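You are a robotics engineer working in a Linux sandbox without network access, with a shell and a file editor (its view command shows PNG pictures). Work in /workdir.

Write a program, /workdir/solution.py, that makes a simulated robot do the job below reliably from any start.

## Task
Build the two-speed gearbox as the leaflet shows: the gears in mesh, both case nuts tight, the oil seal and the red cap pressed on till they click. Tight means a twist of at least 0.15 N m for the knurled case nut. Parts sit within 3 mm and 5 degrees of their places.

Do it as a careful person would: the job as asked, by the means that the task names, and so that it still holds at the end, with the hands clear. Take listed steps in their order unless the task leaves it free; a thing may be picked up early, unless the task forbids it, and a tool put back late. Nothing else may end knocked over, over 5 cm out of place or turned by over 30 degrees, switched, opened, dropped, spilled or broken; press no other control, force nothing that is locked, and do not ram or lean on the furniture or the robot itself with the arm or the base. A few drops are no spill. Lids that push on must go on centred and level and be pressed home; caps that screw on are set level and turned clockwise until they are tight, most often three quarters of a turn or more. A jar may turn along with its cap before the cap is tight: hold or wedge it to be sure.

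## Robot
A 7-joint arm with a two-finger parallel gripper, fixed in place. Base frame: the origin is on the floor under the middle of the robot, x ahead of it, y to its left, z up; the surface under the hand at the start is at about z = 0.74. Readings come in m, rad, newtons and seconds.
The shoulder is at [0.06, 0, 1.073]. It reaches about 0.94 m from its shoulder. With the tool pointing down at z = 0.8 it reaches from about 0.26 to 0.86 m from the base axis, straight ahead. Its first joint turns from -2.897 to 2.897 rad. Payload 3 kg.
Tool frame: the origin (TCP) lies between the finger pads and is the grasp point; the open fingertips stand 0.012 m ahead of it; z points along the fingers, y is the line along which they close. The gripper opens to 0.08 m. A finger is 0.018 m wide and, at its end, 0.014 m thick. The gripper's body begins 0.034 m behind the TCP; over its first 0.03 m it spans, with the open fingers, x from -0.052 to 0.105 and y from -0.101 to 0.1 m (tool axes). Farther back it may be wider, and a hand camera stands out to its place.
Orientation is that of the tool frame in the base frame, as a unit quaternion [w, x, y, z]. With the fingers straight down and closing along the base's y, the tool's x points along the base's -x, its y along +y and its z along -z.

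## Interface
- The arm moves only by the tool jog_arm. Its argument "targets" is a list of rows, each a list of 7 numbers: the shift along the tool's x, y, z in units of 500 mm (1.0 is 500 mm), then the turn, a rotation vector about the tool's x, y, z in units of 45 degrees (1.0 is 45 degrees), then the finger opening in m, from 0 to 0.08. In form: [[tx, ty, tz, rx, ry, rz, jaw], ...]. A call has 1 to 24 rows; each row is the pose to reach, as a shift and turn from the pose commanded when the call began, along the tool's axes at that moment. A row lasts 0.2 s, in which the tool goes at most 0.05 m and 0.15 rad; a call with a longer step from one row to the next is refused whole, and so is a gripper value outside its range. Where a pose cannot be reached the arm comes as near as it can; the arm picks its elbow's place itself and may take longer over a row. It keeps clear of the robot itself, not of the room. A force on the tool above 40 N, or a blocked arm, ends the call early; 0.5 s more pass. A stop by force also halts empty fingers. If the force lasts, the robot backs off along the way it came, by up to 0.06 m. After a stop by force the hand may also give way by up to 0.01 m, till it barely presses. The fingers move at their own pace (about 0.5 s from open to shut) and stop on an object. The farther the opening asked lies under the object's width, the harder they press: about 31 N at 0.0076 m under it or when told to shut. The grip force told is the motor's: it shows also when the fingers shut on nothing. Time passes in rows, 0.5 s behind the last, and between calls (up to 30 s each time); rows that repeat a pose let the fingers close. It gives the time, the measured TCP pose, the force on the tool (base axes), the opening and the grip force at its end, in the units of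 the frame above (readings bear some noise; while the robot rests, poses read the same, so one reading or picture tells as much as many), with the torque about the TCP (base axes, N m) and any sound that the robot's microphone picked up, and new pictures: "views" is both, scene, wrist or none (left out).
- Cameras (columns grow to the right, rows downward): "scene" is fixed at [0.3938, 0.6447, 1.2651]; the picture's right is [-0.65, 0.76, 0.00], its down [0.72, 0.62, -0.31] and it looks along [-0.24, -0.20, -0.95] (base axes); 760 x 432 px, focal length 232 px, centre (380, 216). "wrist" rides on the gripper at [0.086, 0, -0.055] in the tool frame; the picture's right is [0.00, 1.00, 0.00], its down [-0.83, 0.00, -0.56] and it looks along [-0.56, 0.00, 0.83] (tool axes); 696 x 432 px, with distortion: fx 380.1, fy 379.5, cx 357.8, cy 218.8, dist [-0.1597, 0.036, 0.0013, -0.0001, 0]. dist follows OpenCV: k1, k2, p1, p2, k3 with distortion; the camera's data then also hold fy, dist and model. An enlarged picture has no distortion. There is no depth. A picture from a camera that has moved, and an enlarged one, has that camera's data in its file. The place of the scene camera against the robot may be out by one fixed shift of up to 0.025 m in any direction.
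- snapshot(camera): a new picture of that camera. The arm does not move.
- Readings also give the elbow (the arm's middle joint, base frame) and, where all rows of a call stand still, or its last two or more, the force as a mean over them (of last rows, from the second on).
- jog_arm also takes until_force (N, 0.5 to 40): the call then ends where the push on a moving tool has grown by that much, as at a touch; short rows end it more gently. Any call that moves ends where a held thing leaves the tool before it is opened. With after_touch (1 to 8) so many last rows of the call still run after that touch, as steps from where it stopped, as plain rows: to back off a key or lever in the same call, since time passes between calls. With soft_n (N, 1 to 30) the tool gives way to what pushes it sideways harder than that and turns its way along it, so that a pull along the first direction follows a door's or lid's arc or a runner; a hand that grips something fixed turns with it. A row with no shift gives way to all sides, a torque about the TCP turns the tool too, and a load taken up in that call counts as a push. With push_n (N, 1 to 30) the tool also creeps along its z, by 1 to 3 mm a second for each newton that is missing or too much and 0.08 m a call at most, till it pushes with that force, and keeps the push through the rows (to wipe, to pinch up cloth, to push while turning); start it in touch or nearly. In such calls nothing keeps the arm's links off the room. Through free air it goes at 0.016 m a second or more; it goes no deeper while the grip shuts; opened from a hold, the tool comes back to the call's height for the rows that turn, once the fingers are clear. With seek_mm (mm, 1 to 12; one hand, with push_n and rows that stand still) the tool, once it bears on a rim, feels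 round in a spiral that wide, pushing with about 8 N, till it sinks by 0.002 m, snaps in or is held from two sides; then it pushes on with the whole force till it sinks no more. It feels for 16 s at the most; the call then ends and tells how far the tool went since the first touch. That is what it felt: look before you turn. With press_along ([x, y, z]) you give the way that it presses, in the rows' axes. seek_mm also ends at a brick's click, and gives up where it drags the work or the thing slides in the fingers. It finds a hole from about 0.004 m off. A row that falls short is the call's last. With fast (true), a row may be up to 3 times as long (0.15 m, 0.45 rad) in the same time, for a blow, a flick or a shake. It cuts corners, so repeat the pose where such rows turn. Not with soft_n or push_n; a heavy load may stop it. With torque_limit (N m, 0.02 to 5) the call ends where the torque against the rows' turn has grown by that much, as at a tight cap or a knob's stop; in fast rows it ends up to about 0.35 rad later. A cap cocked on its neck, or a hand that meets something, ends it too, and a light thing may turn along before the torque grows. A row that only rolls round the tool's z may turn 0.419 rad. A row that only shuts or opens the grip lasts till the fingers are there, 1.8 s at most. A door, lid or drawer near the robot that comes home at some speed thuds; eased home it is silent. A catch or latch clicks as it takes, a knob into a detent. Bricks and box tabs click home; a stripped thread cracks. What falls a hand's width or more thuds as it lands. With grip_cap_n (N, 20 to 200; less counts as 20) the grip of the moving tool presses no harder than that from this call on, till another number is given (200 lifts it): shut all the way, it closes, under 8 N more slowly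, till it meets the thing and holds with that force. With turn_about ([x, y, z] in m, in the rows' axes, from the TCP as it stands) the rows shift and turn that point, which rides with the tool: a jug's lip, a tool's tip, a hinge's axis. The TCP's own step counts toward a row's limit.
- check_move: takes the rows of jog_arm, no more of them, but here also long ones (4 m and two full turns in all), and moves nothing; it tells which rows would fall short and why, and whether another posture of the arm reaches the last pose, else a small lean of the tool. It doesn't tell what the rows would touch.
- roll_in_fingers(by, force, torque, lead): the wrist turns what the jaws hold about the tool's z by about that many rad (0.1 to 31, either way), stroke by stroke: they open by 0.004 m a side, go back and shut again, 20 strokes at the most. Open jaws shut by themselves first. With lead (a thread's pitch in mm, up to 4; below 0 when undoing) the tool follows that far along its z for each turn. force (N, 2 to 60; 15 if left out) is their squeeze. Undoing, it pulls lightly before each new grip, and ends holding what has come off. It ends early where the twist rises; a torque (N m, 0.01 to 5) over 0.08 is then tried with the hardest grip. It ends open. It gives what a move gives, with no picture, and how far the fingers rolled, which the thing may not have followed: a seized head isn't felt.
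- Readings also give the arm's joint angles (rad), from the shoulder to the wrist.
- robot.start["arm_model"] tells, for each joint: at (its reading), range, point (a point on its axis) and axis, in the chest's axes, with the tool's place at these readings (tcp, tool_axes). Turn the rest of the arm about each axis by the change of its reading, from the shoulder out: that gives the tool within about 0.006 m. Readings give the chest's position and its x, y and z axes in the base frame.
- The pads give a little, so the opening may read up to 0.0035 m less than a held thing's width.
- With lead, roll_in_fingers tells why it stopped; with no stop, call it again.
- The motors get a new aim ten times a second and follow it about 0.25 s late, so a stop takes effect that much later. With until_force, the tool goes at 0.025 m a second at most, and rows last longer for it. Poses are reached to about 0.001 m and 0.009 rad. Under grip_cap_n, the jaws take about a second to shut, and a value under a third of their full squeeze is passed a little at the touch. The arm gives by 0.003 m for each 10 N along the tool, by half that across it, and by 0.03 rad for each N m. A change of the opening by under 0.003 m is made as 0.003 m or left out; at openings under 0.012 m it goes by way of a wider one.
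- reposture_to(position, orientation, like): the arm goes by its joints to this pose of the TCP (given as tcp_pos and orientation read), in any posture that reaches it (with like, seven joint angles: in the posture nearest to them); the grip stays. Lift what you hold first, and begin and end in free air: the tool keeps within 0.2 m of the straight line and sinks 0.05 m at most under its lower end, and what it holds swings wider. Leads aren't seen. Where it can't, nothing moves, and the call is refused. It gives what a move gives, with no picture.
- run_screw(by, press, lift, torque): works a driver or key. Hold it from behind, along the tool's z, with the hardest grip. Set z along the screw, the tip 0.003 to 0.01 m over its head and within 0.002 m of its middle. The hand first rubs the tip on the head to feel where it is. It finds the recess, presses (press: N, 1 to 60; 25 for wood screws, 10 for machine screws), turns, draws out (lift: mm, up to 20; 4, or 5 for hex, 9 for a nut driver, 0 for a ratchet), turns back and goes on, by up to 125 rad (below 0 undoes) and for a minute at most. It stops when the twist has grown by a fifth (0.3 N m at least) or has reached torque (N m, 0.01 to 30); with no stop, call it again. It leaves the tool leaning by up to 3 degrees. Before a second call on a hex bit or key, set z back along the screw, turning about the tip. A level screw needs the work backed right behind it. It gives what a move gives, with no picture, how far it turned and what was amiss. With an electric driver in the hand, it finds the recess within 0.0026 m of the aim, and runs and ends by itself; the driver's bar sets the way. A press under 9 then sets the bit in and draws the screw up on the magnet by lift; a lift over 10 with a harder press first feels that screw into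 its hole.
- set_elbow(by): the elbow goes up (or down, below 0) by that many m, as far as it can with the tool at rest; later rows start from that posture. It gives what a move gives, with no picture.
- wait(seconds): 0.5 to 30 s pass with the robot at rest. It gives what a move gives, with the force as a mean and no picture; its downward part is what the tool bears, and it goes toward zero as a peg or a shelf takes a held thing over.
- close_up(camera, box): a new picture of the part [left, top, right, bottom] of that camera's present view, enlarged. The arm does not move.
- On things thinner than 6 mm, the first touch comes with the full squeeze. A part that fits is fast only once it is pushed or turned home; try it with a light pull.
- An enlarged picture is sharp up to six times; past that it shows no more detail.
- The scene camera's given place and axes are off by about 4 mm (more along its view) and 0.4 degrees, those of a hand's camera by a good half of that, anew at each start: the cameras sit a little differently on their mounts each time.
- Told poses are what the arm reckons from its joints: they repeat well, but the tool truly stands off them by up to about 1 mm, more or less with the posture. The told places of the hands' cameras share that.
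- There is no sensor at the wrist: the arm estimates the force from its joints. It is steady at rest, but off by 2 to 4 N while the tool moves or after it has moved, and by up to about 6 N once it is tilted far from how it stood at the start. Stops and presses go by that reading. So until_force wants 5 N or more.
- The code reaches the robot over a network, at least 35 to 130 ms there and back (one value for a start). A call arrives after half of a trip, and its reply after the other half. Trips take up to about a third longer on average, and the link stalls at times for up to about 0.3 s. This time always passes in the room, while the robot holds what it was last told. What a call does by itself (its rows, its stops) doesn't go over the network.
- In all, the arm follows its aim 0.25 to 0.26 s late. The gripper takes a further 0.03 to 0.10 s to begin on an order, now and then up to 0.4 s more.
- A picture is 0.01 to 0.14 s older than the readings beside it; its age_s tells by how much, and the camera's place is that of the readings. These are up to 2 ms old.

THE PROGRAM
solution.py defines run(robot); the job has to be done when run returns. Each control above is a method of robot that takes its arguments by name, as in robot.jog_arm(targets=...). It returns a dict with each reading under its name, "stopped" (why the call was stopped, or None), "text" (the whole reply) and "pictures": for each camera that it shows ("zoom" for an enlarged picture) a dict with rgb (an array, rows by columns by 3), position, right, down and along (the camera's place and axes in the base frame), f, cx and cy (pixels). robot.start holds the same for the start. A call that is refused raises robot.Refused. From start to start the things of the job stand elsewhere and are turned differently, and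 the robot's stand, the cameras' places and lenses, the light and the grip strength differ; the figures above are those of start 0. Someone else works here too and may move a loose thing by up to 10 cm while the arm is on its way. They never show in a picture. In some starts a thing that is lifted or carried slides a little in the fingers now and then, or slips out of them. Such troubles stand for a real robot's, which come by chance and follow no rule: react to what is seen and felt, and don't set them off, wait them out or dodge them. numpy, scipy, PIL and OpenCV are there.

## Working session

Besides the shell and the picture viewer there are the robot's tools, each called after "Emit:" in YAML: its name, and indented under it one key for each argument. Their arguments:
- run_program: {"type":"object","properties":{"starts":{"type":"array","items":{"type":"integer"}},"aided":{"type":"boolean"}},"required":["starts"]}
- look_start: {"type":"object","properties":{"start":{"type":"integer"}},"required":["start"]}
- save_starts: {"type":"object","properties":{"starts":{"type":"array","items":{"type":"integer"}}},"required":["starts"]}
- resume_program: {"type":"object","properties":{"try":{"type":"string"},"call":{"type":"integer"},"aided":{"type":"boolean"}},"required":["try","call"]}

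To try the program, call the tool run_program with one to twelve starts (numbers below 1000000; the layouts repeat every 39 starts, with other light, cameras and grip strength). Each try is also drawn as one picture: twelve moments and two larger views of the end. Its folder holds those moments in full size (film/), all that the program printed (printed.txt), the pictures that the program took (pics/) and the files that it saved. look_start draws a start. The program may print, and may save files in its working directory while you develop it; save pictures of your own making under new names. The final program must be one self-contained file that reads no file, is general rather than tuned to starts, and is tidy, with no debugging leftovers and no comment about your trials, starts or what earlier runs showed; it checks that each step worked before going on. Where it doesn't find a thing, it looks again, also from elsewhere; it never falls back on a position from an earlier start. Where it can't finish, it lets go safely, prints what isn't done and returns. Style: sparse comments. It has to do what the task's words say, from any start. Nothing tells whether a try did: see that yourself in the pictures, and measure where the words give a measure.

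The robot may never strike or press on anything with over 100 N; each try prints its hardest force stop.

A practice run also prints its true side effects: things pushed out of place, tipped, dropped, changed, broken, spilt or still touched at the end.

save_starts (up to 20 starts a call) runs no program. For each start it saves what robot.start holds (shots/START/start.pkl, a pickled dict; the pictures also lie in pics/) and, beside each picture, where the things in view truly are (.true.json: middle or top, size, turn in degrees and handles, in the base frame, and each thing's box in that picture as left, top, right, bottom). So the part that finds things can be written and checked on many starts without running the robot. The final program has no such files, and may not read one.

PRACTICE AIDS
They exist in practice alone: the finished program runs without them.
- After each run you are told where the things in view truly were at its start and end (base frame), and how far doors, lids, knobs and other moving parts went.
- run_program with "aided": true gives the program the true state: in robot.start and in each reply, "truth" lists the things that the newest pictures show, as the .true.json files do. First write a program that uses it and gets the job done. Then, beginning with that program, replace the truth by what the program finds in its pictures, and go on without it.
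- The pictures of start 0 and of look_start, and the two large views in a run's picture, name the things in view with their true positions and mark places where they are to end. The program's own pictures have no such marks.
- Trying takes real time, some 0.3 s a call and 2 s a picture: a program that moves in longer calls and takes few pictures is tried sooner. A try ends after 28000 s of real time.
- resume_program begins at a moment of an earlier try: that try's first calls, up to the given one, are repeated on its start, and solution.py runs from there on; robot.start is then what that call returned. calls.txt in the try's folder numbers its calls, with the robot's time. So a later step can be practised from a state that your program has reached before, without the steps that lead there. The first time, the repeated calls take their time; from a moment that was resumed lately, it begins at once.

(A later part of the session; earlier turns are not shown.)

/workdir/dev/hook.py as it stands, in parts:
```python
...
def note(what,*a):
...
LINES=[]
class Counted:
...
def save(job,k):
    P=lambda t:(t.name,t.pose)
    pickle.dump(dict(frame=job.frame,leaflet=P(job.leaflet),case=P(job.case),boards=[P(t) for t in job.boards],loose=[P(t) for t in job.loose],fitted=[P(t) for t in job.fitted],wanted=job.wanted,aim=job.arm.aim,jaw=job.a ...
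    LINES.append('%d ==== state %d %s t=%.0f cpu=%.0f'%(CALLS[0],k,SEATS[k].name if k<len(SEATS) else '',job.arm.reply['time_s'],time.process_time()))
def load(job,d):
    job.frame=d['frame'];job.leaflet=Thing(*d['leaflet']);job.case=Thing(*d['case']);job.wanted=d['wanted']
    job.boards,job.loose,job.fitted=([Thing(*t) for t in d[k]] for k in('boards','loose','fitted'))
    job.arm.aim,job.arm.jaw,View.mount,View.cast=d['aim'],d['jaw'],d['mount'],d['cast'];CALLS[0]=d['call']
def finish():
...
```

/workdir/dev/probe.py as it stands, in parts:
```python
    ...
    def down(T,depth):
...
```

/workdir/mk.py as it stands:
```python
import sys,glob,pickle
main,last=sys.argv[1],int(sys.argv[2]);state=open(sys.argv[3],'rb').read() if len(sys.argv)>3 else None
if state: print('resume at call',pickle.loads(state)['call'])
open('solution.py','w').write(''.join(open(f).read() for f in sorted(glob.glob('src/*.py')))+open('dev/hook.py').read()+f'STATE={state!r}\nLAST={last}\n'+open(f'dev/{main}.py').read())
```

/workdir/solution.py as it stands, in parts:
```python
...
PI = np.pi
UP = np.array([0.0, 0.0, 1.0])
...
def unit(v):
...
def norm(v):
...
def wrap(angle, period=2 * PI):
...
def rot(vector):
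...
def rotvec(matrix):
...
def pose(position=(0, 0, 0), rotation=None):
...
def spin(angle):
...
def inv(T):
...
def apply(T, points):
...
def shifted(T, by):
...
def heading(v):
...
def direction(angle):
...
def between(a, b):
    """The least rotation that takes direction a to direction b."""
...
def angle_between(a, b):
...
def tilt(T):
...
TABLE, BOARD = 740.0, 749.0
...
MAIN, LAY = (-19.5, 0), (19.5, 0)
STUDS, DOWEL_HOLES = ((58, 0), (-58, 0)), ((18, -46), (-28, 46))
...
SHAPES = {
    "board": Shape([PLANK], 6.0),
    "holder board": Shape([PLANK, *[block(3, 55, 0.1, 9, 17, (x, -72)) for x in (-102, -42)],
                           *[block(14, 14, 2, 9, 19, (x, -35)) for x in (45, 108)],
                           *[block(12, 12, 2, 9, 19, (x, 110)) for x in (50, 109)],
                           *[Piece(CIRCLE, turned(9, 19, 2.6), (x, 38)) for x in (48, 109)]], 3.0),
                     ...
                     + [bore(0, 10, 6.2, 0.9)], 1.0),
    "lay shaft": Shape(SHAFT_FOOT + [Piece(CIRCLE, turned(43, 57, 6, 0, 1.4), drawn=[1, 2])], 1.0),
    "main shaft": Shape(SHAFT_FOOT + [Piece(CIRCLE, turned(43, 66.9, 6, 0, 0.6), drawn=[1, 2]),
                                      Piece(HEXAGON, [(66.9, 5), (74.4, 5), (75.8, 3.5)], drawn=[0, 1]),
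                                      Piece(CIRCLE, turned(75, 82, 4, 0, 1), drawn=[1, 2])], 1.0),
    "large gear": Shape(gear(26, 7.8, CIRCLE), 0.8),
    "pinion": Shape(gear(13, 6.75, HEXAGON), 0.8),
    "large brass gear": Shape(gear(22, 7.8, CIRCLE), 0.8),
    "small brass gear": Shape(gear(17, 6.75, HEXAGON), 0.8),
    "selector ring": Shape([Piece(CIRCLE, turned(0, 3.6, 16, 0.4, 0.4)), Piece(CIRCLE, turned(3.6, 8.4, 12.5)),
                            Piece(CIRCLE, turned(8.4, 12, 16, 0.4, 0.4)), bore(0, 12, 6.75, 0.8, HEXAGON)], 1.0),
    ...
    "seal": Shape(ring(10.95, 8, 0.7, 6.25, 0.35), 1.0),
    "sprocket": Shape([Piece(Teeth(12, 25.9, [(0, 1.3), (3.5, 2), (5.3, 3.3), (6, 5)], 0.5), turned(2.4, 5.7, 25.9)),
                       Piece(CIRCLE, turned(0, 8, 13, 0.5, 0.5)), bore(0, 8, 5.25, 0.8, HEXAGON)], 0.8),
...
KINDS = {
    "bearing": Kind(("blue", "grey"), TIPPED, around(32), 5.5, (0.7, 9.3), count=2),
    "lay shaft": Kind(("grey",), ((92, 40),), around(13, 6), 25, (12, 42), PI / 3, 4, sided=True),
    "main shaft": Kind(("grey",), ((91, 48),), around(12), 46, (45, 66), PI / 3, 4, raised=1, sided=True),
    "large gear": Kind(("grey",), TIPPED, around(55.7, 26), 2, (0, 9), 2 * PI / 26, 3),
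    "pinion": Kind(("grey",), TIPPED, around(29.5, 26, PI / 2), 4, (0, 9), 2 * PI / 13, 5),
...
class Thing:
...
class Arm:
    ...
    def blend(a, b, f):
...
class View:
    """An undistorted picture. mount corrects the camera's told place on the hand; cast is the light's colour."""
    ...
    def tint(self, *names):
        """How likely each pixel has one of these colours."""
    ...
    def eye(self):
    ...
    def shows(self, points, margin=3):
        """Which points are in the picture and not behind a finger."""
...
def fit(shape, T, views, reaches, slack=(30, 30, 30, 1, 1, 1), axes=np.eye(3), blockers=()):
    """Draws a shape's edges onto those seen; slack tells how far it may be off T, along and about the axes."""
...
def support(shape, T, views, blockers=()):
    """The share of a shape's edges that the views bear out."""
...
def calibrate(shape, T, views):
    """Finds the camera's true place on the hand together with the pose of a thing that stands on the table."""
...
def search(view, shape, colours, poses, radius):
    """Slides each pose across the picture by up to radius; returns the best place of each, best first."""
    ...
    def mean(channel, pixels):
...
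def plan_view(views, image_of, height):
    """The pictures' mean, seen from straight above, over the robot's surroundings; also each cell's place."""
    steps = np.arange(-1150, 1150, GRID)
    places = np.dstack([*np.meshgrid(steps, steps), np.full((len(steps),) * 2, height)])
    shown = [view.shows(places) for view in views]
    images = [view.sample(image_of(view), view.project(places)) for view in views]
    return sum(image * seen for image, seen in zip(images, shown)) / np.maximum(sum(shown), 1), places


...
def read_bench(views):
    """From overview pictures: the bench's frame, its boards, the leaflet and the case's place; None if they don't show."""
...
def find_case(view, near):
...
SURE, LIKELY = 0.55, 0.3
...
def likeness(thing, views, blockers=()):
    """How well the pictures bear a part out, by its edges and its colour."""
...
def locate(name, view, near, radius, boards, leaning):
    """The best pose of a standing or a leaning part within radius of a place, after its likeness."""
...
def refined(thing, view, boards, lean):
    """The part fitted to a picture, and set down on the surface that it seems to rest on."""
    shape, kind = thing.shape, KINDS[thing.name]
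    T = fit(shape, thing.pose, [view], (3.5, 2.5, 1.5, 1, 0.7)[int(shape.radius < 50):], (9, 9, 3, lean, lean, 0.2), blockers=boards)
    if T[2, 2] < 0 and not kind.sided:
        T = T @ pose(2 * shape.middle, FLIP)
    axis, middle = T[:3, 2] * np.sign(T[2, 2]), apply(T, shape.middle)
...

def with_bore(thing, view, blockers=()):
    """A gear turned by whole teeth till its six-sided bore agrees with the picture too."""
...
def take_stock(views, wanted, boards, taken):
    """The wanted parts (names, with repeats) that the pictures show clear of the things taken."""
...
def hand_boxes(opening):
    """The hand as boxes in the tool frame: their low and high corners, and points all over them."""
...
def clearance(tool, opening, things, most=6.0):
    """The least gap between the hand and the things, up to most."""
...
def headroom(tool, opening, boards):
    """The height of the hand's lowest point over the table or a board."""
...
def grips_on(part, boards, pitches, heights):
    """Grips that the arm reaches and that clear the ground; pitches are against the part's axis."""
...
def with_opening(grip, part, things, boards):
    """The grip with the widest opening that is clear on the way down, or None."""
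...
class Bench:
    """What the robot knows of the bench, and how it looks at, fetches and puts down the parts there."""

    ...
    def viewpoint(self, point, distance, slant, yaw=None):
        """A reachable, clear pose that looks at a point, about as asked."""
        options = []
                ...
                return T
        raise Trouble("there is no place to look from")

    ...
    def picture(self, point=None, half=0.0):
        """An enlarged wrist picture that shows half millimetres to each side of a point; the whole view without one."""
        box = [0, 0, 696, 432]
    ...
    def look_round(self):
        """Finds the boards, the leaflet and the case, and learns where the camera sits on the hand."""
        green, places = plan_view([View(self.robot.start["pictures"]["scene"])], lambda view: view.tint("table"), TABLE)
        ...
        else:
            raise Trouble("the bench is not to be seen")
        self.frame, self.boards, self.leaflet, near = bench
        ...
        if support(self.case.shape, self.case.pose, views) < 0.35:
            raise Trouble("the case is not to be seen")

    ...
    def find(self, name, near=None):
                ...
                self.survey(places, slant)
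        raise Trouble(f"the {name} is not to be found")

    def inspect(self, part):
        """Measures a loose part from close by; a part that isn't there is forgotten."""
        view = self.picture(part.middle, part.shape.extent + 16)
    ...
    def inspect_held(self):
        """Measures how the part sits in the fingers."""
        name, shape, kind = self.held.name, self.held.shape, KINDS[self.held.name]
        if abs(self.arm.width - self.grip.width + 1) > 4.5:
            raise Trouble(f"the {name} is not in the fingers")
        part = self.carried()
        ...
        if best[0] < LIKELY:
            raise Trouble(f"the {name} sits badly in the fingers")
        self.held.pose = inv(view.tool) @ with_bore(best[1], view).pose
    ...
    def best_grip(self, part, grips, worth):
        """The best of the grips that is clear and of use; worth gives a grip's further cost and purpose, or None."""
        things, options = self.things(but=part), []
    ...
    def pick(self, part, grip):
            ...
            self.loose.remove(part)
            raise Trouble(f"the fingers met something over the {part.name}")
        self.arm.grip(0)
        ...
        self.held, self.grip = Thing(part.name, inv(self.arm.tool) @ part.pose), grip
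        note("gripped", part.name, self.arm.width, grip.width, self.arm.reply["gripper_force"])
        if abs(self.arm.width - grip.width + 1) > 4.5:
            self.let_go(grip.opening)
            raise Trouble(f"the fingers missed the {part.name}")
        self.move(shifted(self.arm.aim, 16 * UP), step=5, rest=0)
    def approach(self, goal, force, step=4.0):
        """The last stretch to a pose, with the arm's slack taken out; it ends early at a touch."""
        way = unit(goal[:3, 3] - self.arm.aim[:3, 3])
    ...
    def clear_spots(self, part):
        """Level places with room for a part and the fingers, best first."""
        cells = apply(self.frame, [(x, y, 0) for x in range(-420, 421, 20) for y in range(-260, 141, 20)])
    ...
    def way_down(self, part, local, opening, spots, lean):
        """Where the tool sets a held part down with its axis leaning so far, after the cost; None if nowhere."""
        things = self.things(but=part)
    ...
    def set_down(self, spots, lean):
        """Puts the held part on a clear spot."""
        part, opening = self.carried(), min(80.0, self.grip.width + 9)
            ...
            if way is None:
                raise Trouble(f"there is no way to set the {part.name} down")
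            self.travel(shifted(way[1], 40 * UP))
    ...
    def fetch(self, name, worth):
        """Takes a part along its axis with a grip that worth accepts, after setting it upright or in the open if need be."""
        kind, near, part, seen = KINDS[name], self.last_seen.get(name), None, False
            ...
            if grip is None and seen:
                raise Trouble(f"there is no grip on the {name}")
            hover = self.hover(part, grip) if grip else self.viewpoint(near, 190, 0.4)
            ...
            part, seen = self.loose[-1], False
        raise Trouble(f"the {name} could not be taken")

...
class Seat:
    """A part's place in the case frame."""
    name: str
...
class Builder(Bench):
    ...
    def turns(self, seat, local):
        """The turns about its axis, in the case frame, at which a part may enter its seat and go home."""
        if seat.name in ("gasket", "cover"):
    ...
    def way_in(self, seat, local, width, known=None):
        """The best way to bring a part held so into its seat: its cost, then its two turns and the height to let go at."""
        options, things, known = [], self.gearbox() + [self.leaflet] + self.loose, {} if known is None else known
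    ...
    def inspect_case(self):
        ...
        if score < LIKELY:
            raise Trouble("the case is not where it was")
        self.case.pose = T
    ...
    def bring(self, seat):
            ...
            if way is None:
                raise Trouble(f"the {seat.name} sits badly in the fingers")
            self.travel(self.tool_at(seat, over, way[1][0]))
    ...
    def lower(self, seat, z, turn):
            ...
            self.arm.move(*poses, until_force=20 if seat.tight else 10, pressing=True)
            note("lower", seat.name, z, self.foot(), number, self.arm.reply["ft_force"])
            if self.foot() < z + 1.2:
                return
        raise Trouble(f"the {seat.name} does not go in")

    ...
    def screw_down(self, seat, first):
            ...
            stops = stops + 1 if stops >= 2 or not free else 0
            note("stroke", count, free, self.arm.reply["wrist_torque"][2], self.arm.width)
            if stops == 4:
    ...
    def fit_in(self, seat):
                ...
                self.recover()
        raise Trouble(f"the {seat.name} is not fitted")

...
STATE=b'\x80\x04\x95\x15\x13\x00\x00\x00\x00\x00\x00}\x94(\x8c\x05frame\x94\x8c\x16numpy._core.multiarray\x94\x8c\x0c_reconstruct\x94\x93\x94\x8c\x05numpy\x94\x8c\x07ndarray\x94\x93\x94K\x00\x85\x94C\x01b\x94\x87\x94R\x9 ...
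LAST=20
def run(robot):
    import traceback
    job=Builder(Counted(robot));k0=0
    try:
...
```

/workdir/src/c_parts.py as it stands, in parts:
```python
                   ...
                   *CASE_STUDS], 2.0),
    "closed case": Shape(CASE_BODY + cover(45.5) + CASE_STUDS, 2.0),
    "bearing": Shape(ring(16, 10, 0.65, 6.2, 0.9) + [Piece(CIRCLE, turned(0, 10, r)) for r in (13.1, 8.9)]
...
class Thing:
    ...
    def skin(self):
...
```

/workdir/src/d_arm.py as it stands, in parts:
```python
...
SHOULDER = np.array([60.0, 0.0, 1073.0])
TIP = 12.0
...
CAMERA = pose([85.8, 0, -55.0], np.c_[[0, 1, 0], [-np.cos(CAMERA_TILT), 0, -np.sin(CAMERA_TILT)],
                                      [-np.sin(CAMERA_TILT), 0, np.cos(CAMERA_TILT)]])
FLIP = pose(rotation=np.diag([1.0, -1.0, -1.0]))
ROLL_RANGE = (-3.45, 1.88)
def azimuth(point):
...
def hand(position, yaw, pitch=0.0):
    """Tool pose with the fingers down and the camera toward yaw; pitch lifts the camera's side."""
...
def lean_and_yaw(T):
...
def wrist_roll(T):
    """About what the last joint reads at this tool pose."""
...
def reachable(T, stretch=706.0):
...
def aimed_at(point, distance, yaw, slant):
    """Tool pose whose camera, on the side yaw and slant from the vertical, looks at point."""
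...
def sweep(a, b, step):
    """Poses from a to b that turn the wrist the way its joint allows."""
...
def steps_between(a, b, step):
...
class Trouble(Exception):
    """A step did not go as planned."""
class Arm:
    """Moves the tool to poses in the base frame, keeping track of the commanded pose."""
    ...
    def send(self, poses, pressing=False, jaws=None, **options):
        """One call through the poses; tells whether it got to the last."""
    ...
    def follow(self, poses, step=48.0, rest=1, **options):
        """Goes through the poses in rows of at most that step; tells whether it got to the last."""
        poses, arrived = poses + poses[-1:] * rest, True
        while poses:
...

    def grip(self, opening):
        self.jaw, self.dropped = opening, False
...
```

```bash
cd /workdir && python3 - <<'EOF'
s=open('src/d_arm.py').read()
a=s.index('        poses, arrived = poses');b=s.index('    def grip(self')
s=s[:a]+'''        poses, misses = poses + poses[-1:] * rest, 0
        while True:
            poses = [T for a, b in zip([self.aim] + poses, poses) for T in steps_between(a, b, step)]
            count = min(len(poses), 24)
            count = next((k for k in range(count) if norm(rotvec(inv(self.aim) @ poses[k])) > 2.9), count)
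            arrived = self.send(poses[:count], **options)
            poses, misses = poses[count:], misses + (not arrived)
            if not poses or self.reply["stopped"] or misses > 1:
                return arrived and not poses

'''+s[b:]
open('src/d_arm.py','w').write(s)
EOF
cat > src/h_job.py <<'EOF'
# ---------------------------------------------------------------- handling things

HOVER = 72.0
OVER_ALL = TABLE + 130


class Bench:
    """What the robot knows of the bench, and how it looks at, fetches and puts down the parts there."""

    def __init__(self, robot):
        self.robot, self.arm = robot, Arm(robot)
        self.frame = self.leaflet = self.case = self.held = self.grip = None
        self.boards, self.loose, self.fitted, self.disproved, self.unreached = [], [], [], [], []
        self.wanted = [name for name, kind in KINDS.items() for _ in range(kind.count)]
        self.last_seen, self.chance, self.daring = {}, np.random.default_rng(0), 0.0

    def gearbox(self):
        return [self.case] + [Thing(part.name, self.case.pose @ part.pose) for part in self.fitted] if self.case else []

    def things(self, but=None):
        return [thing for thing in self.boards + [self.leaflet] + self.gearbox() + self.loose if thing and thing is not but]

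    def carried(self, tool=None):
        return Thing(self.held.name, (self.arm.tool if tool is None else tool) @ self.held.pose)

    def missing(self):
        """The wanted parts whose whereabouts are unknown."""
        names = list(self.wanted)
        for part in self.loose + [self.held] * bool(self.held):
            names.remove(part.name)
        return names

    def forget(self, place, radius):
        for part in [part for part in self.loose if norm((part.middle - place)[:2]) <= radius]:
            self.loose.remove(part)
            self.last_seen[part.name] = part.middle

    # ---- moving

    def move(self, *poses, **options):
        if not self.arm.follow(list(poses), **options):
            self.unreached.append(poses[-1])
            raise Trouble(self.arm.reply["stopped"] or "a pose is out of reach")

    def aloft(self, T):
        """A tool pose, raised if need be so that the hand and its load pass over what may stand there."""
        points = apply(T, hand_boxes(80)[2])
        points = np.vstack([points, self.carried(T).skin]) if self.held else points
        tops = [BOARD + 10 + SHAPES[name].height for name in self.missing()] + [part.skin[:, 2].max() for part in self.loose]
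        away = np.linalg.norm(points[:, :2] - self.case.pose[:2, 3], axis=1) if self.case else np.zeros(len(points))
        level = np.interp(away, (85, 150), (OVER_ALL, 14 + max(tops + [BOARD + 25])))
        return shifted(T, max(0.0, (level - points[:, 2]).max()) * UP)

    def travel(self, goal, opening=None):
        """To a pose in free air, over everything on the way."""
        start = self.arm.aim
        close = norm(goal[:2, 3] - start[:2, 3]) < 20 and norm(rotvec(inv(start) @ goal)) < 0.3
        if opening is not None and opening != self.arm.jaw:
            if self.aloft(start)[2, 3] > start[2, 3] + 1:
                self.move(self.aloft(start), rest=0)
            start, self.arm.jaw = self.arm.aim, opening
        if close:
            return self.move(goal, step=30)
        step = 34.0 if self.held else 46.0
        way, inner = [], min(390.0, *(norm((T[:3, 3] - SHOULDER)[:2]) for T in (start, goal)))
        for T in sweep(start, goal, step - 4):
            T = self.aloft(shifted(T, max(0.0, inner - norm((T[:3, 3] - SHOULDER)[:2])) * direction(azimuth(T[:3, 3]))))
            while self.leaflet and way and clearance(T, 80, [self.leaflet]) < 0:
                T = shifted(T, 10 * self.leaflet.pose[:3, 2])
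            way.append(T)
        self.move(*way, goal, step=step)

    def viewpoint(self, point, distance, slant, yaw=None):
        """A reachable, clear pose that looks at a point, about as asked."""
        options, roll = [], wrist_roll(self.arm.aim)
        for turn, lean in itertools.product(np.arange(24) * PI / 12, np.arange(0, 1.2, 0.1)):
            T = aimed_at(point, distance, turn, lean)
            if reachable(T, 695):
                effort = 0.2 * abs(wrist_roll(T) - roll) if yaw is None else abs(wrap(turn - yaw))
                options.append((3 * abs(lean - slant) + effort + self.doubt(T), T))
        for _, T in sorted(options, key=lambda option: option[0]):
            if clearance(T, 80, self.things(), 12) >= 12:
                return T
        raise Trouble("there is no place to look from")

    def doubt(self, T):
        """A cost for poses like those that the arm has failed to get to."""
        return sum(3.0 for U in self.unreached if norm(T[:3, 3] - U[:3, 3]) < 100 and norm(rotvec(inv(T) @ U)) < 0.35)

    # ---- looking

    def picture(self, point=None, half=0.0):
        """An enlarged wrist picture that shows half millimetres to each side of a point; the whole view without one."""
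        box = [0, 0, 696, 432]
        if point is not None:
            x, y, z = apply(inv(self.arm.tool @ CAMERA @ View.mount), point)
            centre = np.array([x, y]) / z
            centre = (358, 219) + 380 * centre * (1 - 0.16 * min(centre @ centre, 1) + 0.036 * min(centre @ centre, 1) ** 2)
            size = np.array([696, 432]) * np.clip(2 * 380 * half / z / 432, 1 / 6, 1)
            corner = np.clip(centre - size / 2, 0, (696, 432) - size)
            box = [int(v) for v in np.r_[corner, corner + size]]
        return View(self.robot.close_up(camera="wrist", box=box)["pictures"]["zoom"], self.arm.tool, self.arm.width)

    def look_round(self):
        """Finds the boards, the leaflet and the case, and learns where the camera sits on the hand."""
        green, places = plan_view([View(self.robot.start["pictures"]["scene"])], lambda view: view.tint("table"), TABLE)
        toward = azimuth(np.median(places[green > 0.6], 0) if (green > 0.6).any() else self.arm.tool[:3, 3])
        toward += 0.2 * self.daring * self.chance.uniform(-1, 1)
        views, bench = [], None
        for turns in ((0.35, -0.35), (0.0,), (-0.8, 0.8)):
            for turn in turns:
                self.travel(hand(SHOULDER + 450 * direction(toward + turn) + 127 * UP, toward + turn + PI, 0.22))
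                views.append(self.picture())
            if bench := read_bench(views):
                break
        else:
            raise Trouble("the bench is not to be seen")
        self.frame, self.boards, self.leaflet, near = bench
        self.travel(self.viewpoint(near + 30 * UP, 330, 0.1, azimuth(near) + PI))
        self.case = Thing("case", find_case(self.picture(near + 30 * UP, 125), near))
        views, middle = [], self.case.middle
        for turn, slant, distance in ((-1.3, 0.7, 220), (0, 0.2, 250), (1.4, 0.75, 290), (3, 0.5, 230)):
            self.travel(self.viewpoint(middle, distance, slant, azimuth(middle) + PI + turn))
            views.append(self.picture(middle, 80))
        self.case.pose = calibrate(self.case.shape, self.case.pose, views)
        score = support(self.case.shape, self.case.pose, views)
        note("calibrated", score, View.mount)
        if score < 0.4:
            self.case, View.mount = None, np.eye(4)
            raise Trouble("the case is not to be seen")
        self.survey(self.tiles(-60))

    def survey(self, places, slant=0.0):
        """Looks down on the places for the missing parts."""
        views = []
        for place in places:
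            self.travel(self.viewpoint(place, 390, slant), 80)
            views.append(self.picture(place, 122))
        if len(views) > 5:
            for board in self.boards:
                board.pose = fit(SHAPES["board"], board.pose, views, (5, 3, 1.5), (3, 3, 0.3, 0.002, 0.002, 0.01))
        found = take_stock(views, self.missing(), self.boards, [self.leaflet, self.case] + self.loose, self.disproved)
        note("survey", len(places), len(found), [(t.name, int(np.degrees(tilt(t.pose)))) for t in found if tilt(t.pose) > .05 or len(found) < 6], "missing", len(self.missing()) - len(found))
        self.loose += found

    def tiles(self, margin):
        corners = np.vstack([apply(inv(self.frame) @ board.pose, board.shape.points) for board in self.boards])
        low, high = corners.min(0)[:2] - margin, corners.max(0)[:2] + margin
        columns, rows = (np.linspace(a, b, 2 + int((b - a) / 225)) for a, b in zip(low, high))
        return [apply(self.frame, (x, y, 5)) for k, x in enumerate(columns) for y in rows[::1 - 2 * (k % 2)]]

    def find(self, name):
        """A loose part of that name; any that is missing is looked for, ever more widely."""
        searches = [(self.tiles(-60), 0.2), (self.tiles(40), 0.35), (self.tiles(130), 0.1)]
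        if name in self.last_seen:
            near = np.r_[self.last_seen[name][:2], BOARD]
            searches = [([near], 0.0), ([near + 110 * direction(k * PI / 2) for k in range(4)], 0.0)] + searches
        for places, slant in searches:
            if name in self.missing():
                self.survey(places, slant)
        known = [part for part in self.loose if part.name == name]
        if not known:
            raise Trouble(f"the {name} is not to be found")
        return min(known, key=lambda part: tilt(part.pose) + (0.1 + self.daring) * self.chance.random())

    def inspect(self, part):
        """Measures a loose part from close by; a part that isn't there is forgotten."""
        view = self.picture(part.middle, part.shape.extent + 16)
        again = refined(part, view, self.boards, 0.15 if tilt(part.pose) > 0.03 else 0.03)
        found = [(likeness(again, [view], self.boards), again), locate(part.name, view, part.middle, 12, self.boards, False)]
        if max(score for score, _ in found) < SURE + 0.05 or tilt(part.pose) > 0.1:
            found.append(locate(part.name, view, part.middle, 12, self.boards, True))
        score, best = max(found, key=lambda pair: pair[0])
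        note("inspect", part.name, score, view, best)
        if score < LIKELY:
            self.disproved.append(part)
            self.forget(part.middle, 0)
            return False
        part.pose = with_bore(best, view).pose
        return True

    def holding(self):
        return not self.arm.dropped and abs(self.arm.width - self.grip.width + 1) < 4.5

    def inspect_held(self):
        """Measures how the part sits in the fingers."""
        name, shape, kind = self.held.name, self.held.shape, KINDS[self.held.name]
        if not self.holding():
            raise Trouble(f"the {name} is not in the fingers")
        part = self.carried()
        view = self.picture(part.middle if shape.radius < 50 else None, shape.extent + 6)
        best = (0.0, part)
        for pitches, radius in (((0,), 3), ((0, -0.15, 0.15, -0.3, 0.3, -0.5, 0.5), 10)):
            turns = (0, -0.25, 0.25, 0.5) if 0 < kind.period < 2 else (0,)
            poses = [view.tool @ pose(rotation=rot([0, pitch, 0])) @ self.held.pose @ spin(turn * kind.period) for pitch in pitches for turn in turns]
            slack = (0.5, 0.35, 0.5, 0.01, 0.02, 0.08) if len(pitches) == 1 else (4, 0.5, 4, 0.03, 0.15, 0.1)
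            for T in poses[:1] + (search(view, shape, kind.colours, poses, radius)[:3] if shape.radius < 50 else []):
                thing = Thing(name, fit(shape, T, [view], (2, 1.2, 0.8, 0.5, 0.5), slack, view.tool))
                best = max(best, (support(shape, thing.pose, [view]) - 0.02 * (len(pitches) > 1), thing), key=lambda pair: pair[0])
            if best[0] > SURE + 0.1:
                break
        note("held", name, best[0], view, best[1], inv(self.held.pose) @ inv(view.tool) @ best[1].pose)
        if best[0] < LIKELY:
            raise Trouble(f"the {name} sits badly in the fingers")
        self.held.pose = inv(view.tool) @ with_bore(best[1], view).pose

    # ---- taking and leaving

    def best_grip(self, part, grips, worth):
        """The best of the grips that is clear and of use; worth gives a grip's further cost and purpose, or None."""
        things, options = self.things(but=part), []
        roll = wrist_roll(self.arm.aim)
        for grip in grips:
            tool = part.pose @ grip.local
            grip.cost += 0.12 * abs(wrist_roll(tool) - roll) + self.doubt(tool) + self.daring * self.chance.random()
        for grip in sorted(grips, key=lambda grip: grip.cost):
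            if options and grip.cost > min(option[0] for option in options):
                break
            if (grip := with_opening(grip, part, things, self.boards)) and (use := worth(grip)):
                options.append((grip.cost + use[0], grip, use[1]))
        return min(options, key=lambda option: option[0])[1:] if options else None

    def straight_grip(self, part, worth):
        """The best grip along a part's axis."""
        heights = (KINDS[part.name].tip + TIP,)
        return self.best_grip(part, list(grips_on(part, self.boards, (0,), heights)), worth) if tilt(part.pose) < 0.8 else None

    def hover(self, part, grip):
        tool = part.pose @ grip.local
        back = HOVER - max(0.0, apply(inv(tool), part.middle)[2]) + (25 if part.shape.radius > 50 else 0)
        for T in (tool @ pose((0, 0, -back)), shifted(tool, back * UP)):
            if reachable(T, 712) and clearance(T, 80, self.things()) > 4:
                return T
        return self.aloft(tool)

    def approach(self, goal, force, step=4.0):
        """The last stretch to a pose, with the arm's slack taken out; it ends early at a touch."""
        way, lag = unit(goal[:3, 3] - self.arm.aim[:3, 3]), self.arm.lag
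        return self.arm.follow([shifted(goal, lag - way * (lag @ way))], step, until_force=force, pressing=True)

    def clasp(self, part, grip):
        """Goes down round a part and shuts the fingers on it."""
        tool, self.arm.jaw = part.pose @ grip.local, grip.opening
        self.move(tool @ pose((0, 0, -min(40.0, 14 + part.shape.height))), step=20)
        arrived = self.approach(tool, 10)
        self.forget(part.middle, 0)
        if not arrived:
            self.unreached.append(tool)
            self.forget(part.middle, 110)
            raise Trouble(f"the fingers met something over the {part.name}")
        self.arm.grip(0)
        self.held, self.grip = Thing(part.name, inv(self.arm.tool) @ part.pose), grip
        note("gripped", part.name, self.arm.width, grip.width, self.arm.reply["gripper_force"])
        if not self.holding():
            self.let_go(grip.opening)
            raise Trouble(f"the fingers missed the {part.name}")

    def let_go(self, opening):
        """Opens the fingers and draws them straight up."""
        self.arm.grip(opening)
        self.last_seen[self.held.name], self.held = self.carried().middle, None
        self.move(*(shifted(self.arm.aim, up * UP) for up in (4, 9, 15, 30, 49)), rest=0)

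    def clear_spots(self, part):
        """Level places with room for a part and the fingers, best first."""
        cells = apply(self.frame, [(x, y, 0) for x in range(-420, 421, 20) for y in range(-260, 141, 20)])
        reach = np.linalg.norm((cells - SHOULDER)[:, :2], axis=1)
        others = np.vstack([thing.skin[::3] for thing in self.things(but=part) if thing.name != "leaflet"])
        others = others[others[:, 2] > BOARD + 1]
        room = np.min([np.linalg.norm(cells[:, None, :2] - some[:, :2], axis=2).min(1) for some in np.array_split(others, 20)], 0)
        rim = np.max([150 - np.abs(apply(inv(board.pose), cells)[:, :2]).max(1) for board in self.boards], 0)
        size = part.shape.radius
        cost = (np.maximum(0, size + 55 - room) / 10 + np.abs(reach - 520) / 120 + np.maximum(0, size + 35 - rim) / 15
                + np.linalg.norm(cells - part.middle, axis=1) / 400 + self.daring * self.chance.random(len(cells)))
        good = np.flatnonzero((rim > 0.6 * size + 10) & (room > size + 8) & (reach > 370))
        return [np.r_[cells[k, :2], BOARD] for k in good[np.argsort(cost[good])][:60:6]]

    def way_down(self, part, local, opening, spots, lean):
        """Where the tool sets a held part down with its axis leaning so far, after the cost; None if nowhere."""
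        things = self.things(but=part)
        for number, spot in enumerate(spots):
            options = []
            for side, yaw in itertools.product((1, -1)[:1 + (lean > 0)], np.arange(16) * PI / 8):
                tool = hand(spot, yaw)
                held = tool @ inv(local)
                turn = rot(side * lean * tool[:3, 1]) @ between(held[:3, 2], UP)
                tool = pose(spot, turn @ tool[:3, :3])
                points = apply(tool @ inv(local), part.shape.points)
                tool = shifted(tool, spot - np.r_[points[:, :2].mean(0), points[:, 2].min()])
                if tool[2, 2] < -0.55 and reachable(tool, 690):
                    slant = rotvec(between(-UP, tool[:3, 2]))
                    inward = np.cross(UP, slant) @ direction(azimuth(spot))
                    options.append((norm(slant) - 0.5 * inward + 0.1 * abs(wrist_roll(tool) - np.mean(ROLL_RANGE)) + self.doubt(tool), tool))
            for cost, tool in sorted(options, key=lambda option: option[0]):
                low = headroom(tool, opening, self.boards)
                if low > -1.5 and clearance(shifted(tool, max(0, 1 - low) * UP), opening, things) > 3:
                    return cost + 0.1 * number + 0.5 * max(0, 1 - low), shifted(tool, max(0, 1 - low) * UP)
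            if not options:
                break
        return None

    def restage(self, part):
        """A grip that lets a part be set down in the open and more upright, with the spots and the lean for that."""
        kind, spots = KINDS[part.name], self.clear_spots(part)
        low, high = kind.span
        heights = np.linspace(low + 1, high - 1, 5) if tilt(part.pose) > 0.8 else (kind.tip + TIP, low + 3 + TIP)
        grips = list(grips_on(part, self.boards, np.radians(np.arange(-180, 180, 7.5)), heights))
        topples = np.arctan2(2 * SHAPES[part.name].pieces[0].size.max() - 2, part.shape.height)
        leans = [lean for lean in (0.0, 0.2, 0.4) if lean < max(0.01, topples - 0.45) and (lean == 0 or part.shape.radius < 50)]
        leans = [PI / 2] if tilt(part.pose) > 2.1 else leans
        known = {}

        def worth(grip):
            key = tuple(np.round(np.r_[inv(grip.local)[::2, 2] * 30, inv(grip.local)[::2, 3]]))
            if key not in known:
                ways = ((lean, self.way_down(part, grip.local, grip.opening, spots[:4], lean)) for lean in leans)
                known[key] = next(((way[0] + 3 * (lean % (PI / 2)), (spots, lean)) for lean, way in ways if way), None)
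            return known[key]

        for grip in grips:
            grip.cost += 1.5 * angle_between((part.pose @ grip.local)[:3, 2], -UP)
        return self.best_grip(part, grips, worth)

    def set_down(self, spots, lean):
        """Puts the held part on a clear spot."""
        part, opening = self.carried(), min(80.0, self.grip.width + 9)
        for looked in (False, True):
            way = self.way_down(part, inv(self.held.pose), opening, spots, lean)
            if way is None:
                raise Trouble(f"there is no way to set the {part.name} down")
            self.travel(shifted(way[1], 40 * UP))
            if not looked:
                spots = sorted(spots, key=lambda spot: norm(spot - self.carried().middle))
                self.inspect_held()
        self.move(shifted(way[1], 7 * UP), step=15)
        self.approach(shifted(way[1], -0.3 * UP), 6, 1.5)
        part = self.carried()
        note("set down", part.name, np.degrees(tilt(part.pose)), np.degrees(tilt(self.arm.tool @ FLIP)))
        self.let_go(opening)
        self.loose.append(part)

    def put_aside(self):
        """Lowers whatever the fingers hold onto a clear spot, by feel."""
        part = self.carried()
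        spot = self.clear_spots(part)[0]
        tool = hand(spot + (TIP + 2) * UP, azimuth(spot) + PI + 0.8)
        tool = shifted(tool, (spot - self.carried(tool).middle) * (1, 1, 0))
        self.travel(shifted(tool, min(90.0, 2 * part.shape.extent + 10) * UP))
        self.approach(tool, 6, 2.0)
        self.let_go(min(80.0, self.arm.width + 15))

    def fetch(self, name, worth):
        """Takes a part along its axis with a grip that worth accepts, after setting it upright or in the open if need be."""
        part, seen = None, False
        for _ in range(14):
            if part not in self.loose:
                part, seen = self.find(name), False
            plan = self.straight_grip(part, worth)
            grip, staging = (plan[0], None) if plan else self.restage(part) or (None, None)
            if grip is None and seen:
                raise Trouble(f"there is no grip on the {name}")
            hover = self.hover(part, grip) if grip else self.viewpoint(part.middle, 190, 0.4)
            if not seen or norm(hover[:3, 3] - self.arm.aim[:3, 3]) > 8 or norm(rotvec(inv(hover) @ self.arm.aim)) > 0.3:
                self.travel(hover, 80)
                seen = self.inspect(part)
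                continue
            self.clasp(part, grip)
            self.move(shifted(self.arm.aim, 16 * UP), step=5, rest=0)
            if plan:
                return
            self.set_down(*staging)
            part, seen = self.loose[-1], False
        raise Trouble(f"the {name} could not be taken")

    def free_hand(self):
        """Lifts the hand clear after a trouble; it keeps a part that is still well held."""
        if self.held and (self.arm.dropped or self.arm.width < 3):
            self.arm.jaw = min(80.0, self.arm.width + 8)
            self.let_go(self.arm.jaw)
        self.arm.follow([self.aloft(self.arm.tool)], 10)


EOF
cat > src/i_build.py <<'EOF'
# ---------------------------------------------------------------- building

@dataclass
class Seat:
    """A part's place in the case frame."""
    name: str
    at: tuple
    z: float                # its foot when home
    entry: float            # its foot where it first comes to something
    drop: float = 0.0       # how far over its rest it may be let go
    keyed: str = ""         # the shaft whose flats it must match
    mate: str = ""          # the gear that it must mesh with
    sway: float = 0.0       # how far it is turned to and fro on its way in
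    tight: bool = False
    proud: float = 0.0      # how far over home it rests till it is screwed or pressed down
    press: float = None     # the opening at which the fingertips press it on


STROKE, LEAD = 1.5, 0.3
SEATS = [
    *[Seat("bearing", at, 30, 35, 1, sway=0.25, tight=True) for at in (MAIN, LAY)],
    Seat("lay shaft", LAY, 31, 40, sway=0.12, tight=True), Seat("main shaft", MAIN, 31, 40, sway=0.12, tight=True),
    Seat("large gear", MAIN, 42, 113, 27, sway=0.04), Seat("pinion", LAY, 42, 88, 7, "lay shaft", "large gear", 0.02),
    Seat("spacer", LAY, 51, 88, 17, sway=0.06), Seat("selector ring", MAIN, 51, 113, 18, "main shaft", sway=0.02),
    Seat("small brass gear", LAY, 63, 88, 5, "lay shaft", sway=0.02),
    Seat("large brass gear", MAIN, 63, 113, 5, mate="small brass gear", sway=0.02),
    Seat("washer", MAIN, 72, 113, 6),
    *[Seat("dowel", at, 34, 44, 3, sway=0.2, tight=True) for at in DOWEL_HOLES],
    Seat("gasket", (0, 0), 44, 113, 18), Seat("cover", (0, 0), 45.5, 113),
    *[Seat("nut", at, 81.5, 95, proud=7.5) for at in STUDS],
    Seat("seal", MAIN, 87.5, 113, 6, sway=0.06, proud=1.2, press=14.5),
    Seat("sprocket", MAIN, 97.2, 113, 2, "main shaft", sway=0.02),
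    Seat("cap", MAIN, 104.8, 113, 6, sway=0.06, proud=1.2, press=0),
]


class Builder(Bench):
    """Fits the parts into the case."""

    def placed(self, name):
        return next(part for part in self.fitted if part.name == name)

    # ---- planning

    def turns(self, seat):
        """The turns about its axis, in the case frame, at which a part may enter its seat and go home."""
        if seat.name in ("gasket", "cover"):
            return [(0.0, 0.0)]
        period = KINDS[seat.name].period
        if seat.mate:
            mate, side = self.placed(seat.mate), PI * (seat.at == LAY)
            meshing = side + period / 2 - wrap(heading(mate.pose[:3, 0]) - side - PI, KINDS[mate.name].period) * period / KINDS[mate.name].period
        if seat.keyed:
            entries = heading(self.placed(seat.keyed).pose[:3, 0]) + np.arange(6) * PI / 3
            return [(turn, turn + wrap(meshing - turn, period) if seat.mate else turn) for turn in entries]
        return [(turn, turn) for turn in (meshing + np.arange(round(2 * PI / period)) * period if seat.mate else np.arange(24) * PI / 12)]

    def tool_at(self, seat, z, turn, local=None):
        part = self.case.pose @ pose((*seat.at, z), spin(turn))
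        return part @ (inv(self.held.pose) if local is None else local)

    def way_in(self, seat, local, width, turns, known):
        """The best way to bring a part held so into its seat: its cost, then its two turns and the height to let go at."""
        options, things, rest = [], self.gearbox() + [self.leaflet] + self.loose, seat.z + seat.proud
        for first, last in turns:
            tools = [self.tool_at(seat, rest, turn, local) for turn in (first, last, last - seat.sway, last + seat.sway)]
            if not all(reachable(shifted(T, up * UP)) for T in tools for up in (0, 80)) or np.ptp([wrist_roll(T) for T in tools]) > 2:
                continue
            key = tuple(np.round(np.r_[tools[1][:3, 3] * 0.5, tools[1][:3, 0] * 14]))
            if key not in known:
                drops = np.linspace(0, seat.drop, 1 + int(np.ceil(seat.drop / 1.5)))
                swayed = tools[2:] if seat.sway > 0.1 else []
                gaps = ((drop, min([clearance(shifted(tools[1], drop * UP), width + 5, things, 3.0)]
                                   + [clearance(shifted(T, drop * UP), width, things, 3.0) for T in swayed])) for drop in drops)
                known[key] = next(((drop, gap) for drop, gap in gaps if gap > min(0.9, 0.2 + drop)), None)
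            if known[key]:
                drop, gap = known[key]
                roll = wrist_roll(tools[1])
                cost = 0.2 * drop - 0.3 * gap + 4 * abs(last - first) + 2 * max(0, 0.3 - min(roll - ROLL_RANGE[0], ROLL_RANGE[1] - roll))
                options.append((1 + cost + 0.1 * abs(roll - wrist_roll(self.arm.aim)) + self.doubt(tools[0]), (first, last, rest + drop)))
        return min(options, key=lambda option: option[0], default=None)

    # ---- looking

    def inspect_case(self, radius=20.0):
        """Measures the case anew from where the hand is; tells whether it shows."""
        shape, old = self.case.shape, pose((*self.case.pose[:2, 3], TABLE), spin(heading(self.case.pose[:3, 0])))
        view = self.picture(apply(old, (0, 0, 40)), 55 + radius)
        load = [self.carried(view.tool)] if self.held else []

        def fitted(T):
            blockers = [Thing(part.name, T @ part.pose) for part in self.fitted] + load
            T = fit(shape, T, [view], (3, 2, 1.2, 0.8, 0.6), (3, 3, 0.4, 0.001, 0.001, 0.03), blockers=blockers)
            return support(shape, T, [view], blockers), T

        found = [fitted(old)]
        if found[0][0] < 0.5:
            turns = [old @ spin(turn) for turn in np.arange(-radius, radius + 1, 10) / 200]
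            found += [fitted(T) for T in search(view, shape, ("grey", "blue"), turns, radius)[:3]]
        score, T = max(found, key=lambda pair: pair[0])
        note("case", "", score, view, Thing(self.case.name, T), inv(old) @ T)
        if score > 0.38:
            self.case.pose = T
        return score > 0.38

    def look_at(self, point, yaw=None):
        """Goes to look at a point of the case, which is searched for from farther off if it has moved."""
        for _ in range(3):
            self.travel(self.viewpoint(apply(self.case.pose, point), 190, 0.6, yaw), 80)
            if self.inspect_case():
                return
            self.travel(self.viewpoint(self.case.middle, 380, 0.1, self.chance.uniform(-PI, PI)))
            self.inspect_case(120.0)
        raise Trouble("the case is not to be seen")

    def inspect_fitted(self, part, rises=(0,)):
        """Measures a part on the gearbox that may stand higher by one of the rises: its likeness and its pose there."""
        kind, home = KINDS[part.name], self.case.pose @ part.pose
        view = self.picture(apply(home, part.shape.middle + np.mean(rises) * UP), part.shape.extent + 4 + np.ptp(rises) / 2)
        blockers = [thing for thing, own in zip(self.gearbox(), [None] + self.fitted) if own is not part]
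        blockers += [self.carried(view.tool)] if self.held and self.held.name != part.name else []
        turns = np.arange(kind.phases + 2) * kind.period / (kind.phases + 2) if 0 < kind.period < 2 else (0,)
        guesses = [home @ pose(rise * UP, spin(turn)) for rise in rises for turn in turns]
        guesses = sorted(guesses, key=lambda T: -support(part.shape, T, [view], blockers))[:4] + guesses[:1]
        found = [fit(part.shape, T, [view], (1.5, 1, 0.7, 0.5), (0.4, 0.4, 0.7, 0.02, 0.02, 0.1), blockers=blockers) for T in guesses]
        score, T = max(((support(part.shape, T, [view], blockers), T) for T in found), key=lambda pair: pair[0])
        note("fitted", part.name, score, view, Thing(part.name, T), inv(self.case.pose) @ T)
        return score, inv(self.case.pose) @ T

    def on_seat(self, seat, turn):
        """The part, in the case frame, if it sits in or over its seat; turn is how it was let go there, if it was."""
        if seat.name not in self.missing() or norm((self.last_seen.get(seat.name, np.zeros(3)) - self.case.middle)[:2]) > 130:
            return None
        home = Thing(seat.name, pose((*seat.at, seat.z), spin(turn or 0.0)))
        outward = heading(self.case.pose[:3, :3] @ home.middle)
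        for yaw, reach in ((None, seat.drop + seat.proud + 6), (outward, seat.entry - seat.z + 2), (outward + 2, seat.entry - seat.z + 2)):
            self.look_at(home.middle, yaw)
            score, T = self.inspect_fitted(home, np.arange(0, reach, 2.0))
            if score > (0.52 if turn is None else 0.42):
                return Thing(seat.name, T)
        return None

    # ---- putting in

    def line_up(self, seat):
        """Holds the part over its seat and measures both; returns the way in."""
        over = max([seat.entry + 6] + [thing.skin[:, 2].max() - TABLE - 30 for thing in self.gearbox()])
        for looked in (False, True):
            way = self.way_in(seat, inv(self.held.pose), self.grip.width, self.turns(seat), {})
            if way is None:
                raise Trouble(f"the {seat.name} sits badly in the fingers")
            self.travel(self.tool_at(seat, over, way[1][0]))
            if not looked:
                self.inspect_held()
                if not self.inspect_case():
                    self.travel(shifted(self.arm.aim, 150 * UP))
                    self.inspect_case(120.0)
                    raise Trouble("the case is not where it was")
                for part in (self.placed(name) for name in (seat.keyed, seat.mate) if name):
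                    score, T = self.inspect_fitted(part)
                    part.pose = pose(part.pose[:3, 3], spin(heading(T[:3, 0]))) if score > LIKELY else part.pose
        return way[1]

    def foot(self):
        return apply(inv(self.case.pose), self.carried().pose[:3, 3])[2]

    def work_down(self, seat, z, turn, sway, aside):
        """Lowers the held part toward z, turning it to and fro so that it finds its way; tells whether it got there."""
        pushed = z - (3.0 if seat.tight else 0.3)
        heights = np.r_[np.arange(self.foot() - 1.5, pushed, -1.5), np.full(14 if seat.tight or sway > seat.sway else 1, pushed)]
        turns = turn + sway * np.sin(np.arange(len(heights))[::-1] * min(PI / 2, 0.13 / max(sway, 0.01)))
        poses = [shifted(self.tool_at(seat, *row), aside) for row in zip(heights, turns)]
        self.arm.follow(poses, until_force=20 if seat.tight else 10, pressing=True)
        if not self.holding():
            raise Trouble(f"the {seat.name} has left the fingers")
        if seat.tight:
            score, T = self.inspect_fitted(Thing(seat.name, inv(self.case.pose) @ self.carried().pose), (0, 2, 4, 6, 8))
            if score > LIKELY:
                self.held.pose = inv(self.arm.tool) @ shifted(self.carried().pose, (T[2, 3] - self.foot()) * UP)
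        note("lower", seat.name, z, self.foot(), np.round(aside, 1), self.arm.reply["ft_force"])
        return self.foot() < z + (0.8 if seat.tight else 1.2)

    def lower(self, seat, z, turn):
        """Works the held part down till its foot is at z; where it meets a rim, it feels round for the way in."""
        slack, wide = self.arm.lag * (1, 1, 0), max(seat.sway, 0.1 * bool(seat.keyed or seat.mate))
        offsets = [np.zeros(3)] * 2 + [r * direction(k * PI / 2 + r) for r in (0.8, 1.6) for k in range(4)]
        aside = slack
        for number, offset in enumerate(offsets):
            entered = seat.tight and self.foot() < seat.entry - 2
            if offset.any() and not entered:
                aside = slack + offset
                self.move(shifted(self.arm.tool, 2.5 * UP), shifted(self.tool_at(seat, self.foot() + 2.5, turn), aside), step=3)
            if self.work_down(seat, z, turn, wide if number else seat.sway, aside) or (entered and number > 1):
                return
        raise Trouble(f"the {seat.name} does not go in")

    def insert(self, seat, first, last, low):
        """Lowers the held part into its seat and lets it go; returns its turn there."""
        if last != first and self.foot() > 66:
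            self.lower(seat, 66, first)
            self.move(self.tool_at(seat, 66, last))
        self.lower(seat, low, last)
        self.let_go(self.grip.width + 5)
        return last

    def install(self, seat):
        if not self.held:
            known, turns = {}, self.turns(seat)
            self.fetch(seat.name, lambda grip: self.way_in(seat, grip.local, grip.width, turns, known))
        way = self.line_up(seat)
        self.move(self.tool_at(seat, seat.entry + 3, way[0]), step=10)
        return self.insert(seat, *way)

    # ---- making fast

    def reseat(self, seat, part):
        """Takes hold of a part that stands too high and works it down."""
        known, turns = {}, [min(self.turns(seat), key=lambda pair: abs(wrap(pair[0] - heading(part.pose[:3, 0]))))]
        part = Thing(part.name, self.case.pose @ part.pose)
        plan = self.straight_grip(part, lambda grip: self.way_in(seat, grip.local, grip.width, turns, known))
        if plan is None:
            raise Trouble(f"there is no grip on the {seat.name}")
        self.travel(self.hover(part, plan[0]))
        self.clasp(part, plan[0])
        return self.insert(seat, *plan[1])

    def press(self, seat, part, step):
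        """Presses a part home with the fingertips till it clicks; longer steps press harder before the arm stops."""
        tips = apply(self.case.pose, (*seat.at, part.pose[2, 3] + part.shape.height))
        touch = hand(tips + TIP * UP, lean_and_yaw(self.arm.aim)[1])
        self.travel(shifted(touch, 25 * UP), seat.press)
        self.approach(shifted(touch, 2 * UP), 8)
        for depth in np.arange(2 * step, part.pose[2, 3] - seat.z + 14 + 4 * step, 2 * step):
            if self.arm.clicked or not self.arm.follow([shifted(touch, -depth * UP)], step, pressing=True):
                break
            note("press", seat.name, depth, self.arm.tool[2, 3] - touch[2, 3], self.arm.reply["ft_force"])
        self.move(shifted(touch, 25 * UP), step=8, rest=0)

    def screw_down(self, seat, part):
        """Turns a nut down stroke by stroke; returns the twist that it bears in the last strokes."""
        middle, rise = apply(self.case.pose, (*seat.at, seat.z + 7 + TIP)), part.pose[2, 3] - seat.z
        sides = [hand(middle, heading(self.case.pose[:3, 0]) + side) for side in (0, PI)]
        start = min(sides, key=lambda T: abs(wrist_roll(T) - np.mean(ROLL_RANGE))) @ spin(-STROKE / 2)
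        self.travel(shifted(start, 32 * UP), 28)
        if not self.approach(start, 10):
            raise Trouble("the fingers met something over the nut")
        start, twists = self.arm.aim, []
        self.arm.grip(0)
        if abs(self.arm.width - 21) > 3:
            raise Trouble("the fingers missed the nut")
        for count in range(max(6, int(rise / LEAD) - 1)):
            push = 2.0 * (count < 2 and rise > 4)
            stroke = [shifted(start, -push * UP) @ spin(STROKE * k / 4) for k in (1, 2, 3, 4, 4, 4, 4)]
            if count:
                self.arm.send([blend(self.arm.aim, start, k / 4) for k in (0, 1, 2, 3, 4, 4, 4)], jaws=[27] * 6 + [0])
            self.arm.send(stroke, pressing=True)
            twists.append(self.arm.reply["wrist_torque"][2])
        note("strokes", rise, twists)
        self.arm.grip(28)
        self.move(shifted(self.arm.aim, 32 * UP), step=10, rest=0)
        return float(np.mean(twists[-3:]))

    def fit_in(self, seat):
        """Brings a part into its seat and makes it fast, looking after each step."""
        turn, efforts, troubles, twist = None, 0, 0, 0.0
        self.arm.clicked, self.daring = False, 0.0
        while troubles < 8 and efforts < 6:
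            try:
                part = self.on_seat(seat, turn)
                if part is None:
                    troubles, turn = troubles + (turn is not None), None
                    turn = self.install(seat)
                    continue
                rise, efforts = part.pose[2, 3] - seat.z, efforts + 1
                if seat.name == "nut" and (rise > 1.2 or twist < 0.15 and efforts < 5):
                    twist = self.screw_down(seat, part) * (rise < 1.2)
                elif seat.press is not None and (rise > 2.2 or not self.arm.clicked):
                    self.press(seat, part, 1.0 + efforts)
                elif rise > (1.3 if seat.tight and efforts < 3 else 2.4):
                    turn = self.reseat(seat, part)
                else:
                    return self.record(seat, part)
            except Trouble as trouble:
                note("TROUBLE", trouble)
                troubles += 1
                self.daring = 0.4 * (troubles - 1)
                self.recover(keep=troubles % 2)
        raise Trouble(f"the {seat.name} is not fitted")

    def record(self, seat, part):
        self.wanted.remove(seat.name)
        self.last_seen.pop(seat.name)
        self.fitted.append(Thing(seat.name, pose((*seat.at, seat.z), spin(heading(part.pose[:3, 0])))))
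        if seat.name == "cover":
            self.case, self.fitted = Thing("closed case", self.case.pose), [self.placed("main shaft")]

    def recover(self, keep):
        """Lifts the hand clear after a trouble and puts down what it holds, unless that is to be kept and well held."""
        for way in ("upright", "by feel", "by feel"):
            try:
                self.free_hand()
                if self.held and not (keep and self.holding()):
                    if way == "upright":
                        self.set_down(self.clear_spots(self.carried()), 0.0)
                    else:
                        self.put_aside()
                return
            except Trouble as trouble:
                note("TROUBLE in recover", trouble)
                keep = False


EOF
cat > dev/main1.py <<'EOF'
def run(robot):
    import traceback
    job=Builder(Counted(robot));k0=0
    try:
        if STATE: d=pickle.loads(STATE);load(job,d);k0=d['k']
        else: job.look_round()
        for k in range(k0,LAST):
            save(job,k);job.fit_in(SEATS[k])
        save(job,LAST)
    except Exception: LINES.append(traceback.format_exc()[-900:])
    finish();print(LINES[-1][-100:].strip().splitlines()[-1],'|',[l.split(' ',2)[2][:45] for l in LINES if 'TROUBLE' in l][:6])
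EOF
sed -i 's/mount=View.mount,cast=View.cast,k=k/mount=View.mount,cast=View.cast,last_seen=job.last_seen,k=k/' dev/hook.py
sed -i "s/job.wanted=d\['wanted'\]/job.wanted=d['wanted'];job.last_seen=d.get('last_seen',{})/" dev/hook.py
python3 mk.py main1 20 && python3 -c "
import ast;ast.parse(open('solution.py').read())
exec(open('solution.py').read());print(len(SHAPES['closed case'].points))"; python3 -m pyflakes solution.py 2>&1 | head
```

```text
1960
python3.13: No module named pyflakes
```

```bash
cd /workdir && cat > dev/sub.py <<'EOF'
def sub(f,a,b):
    f='/workdir/src/'+f if '/' not in f else f
    s=open(f).read(); assert s.count(a)==1,(f,s.count(a),a); open(f,'w').write(s.replace(a,b))
EOF
python3 - <<'EOF'
exec(open('dev/sub.py').read())
sub('i_build.py','if seat.name not in self.missing() or norm(','if self.held or seat.name not in self.missing() or norm(')
sub('i_build.py','(entered and number > 1)','entered')
sub('i_build.py','z + (0.8 if seat.tight else 1.2)','z + (0.8 if seat.tight else 2.2 if seat.proud else 1.2)')
sub('i_build.py','self.arm.clicked, self.daring = False, 0.0','self.arm.clicked, self.daring, self.unreached = False, 0.0, []')
sub('h_job.py','            self.unreached.append(poses[-1])\n','            self.unreached += [] if self.arm.dropped else [poses[-1]]\n')
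EOF
python3 mk.py main1 20
```

```text
(no output)
```

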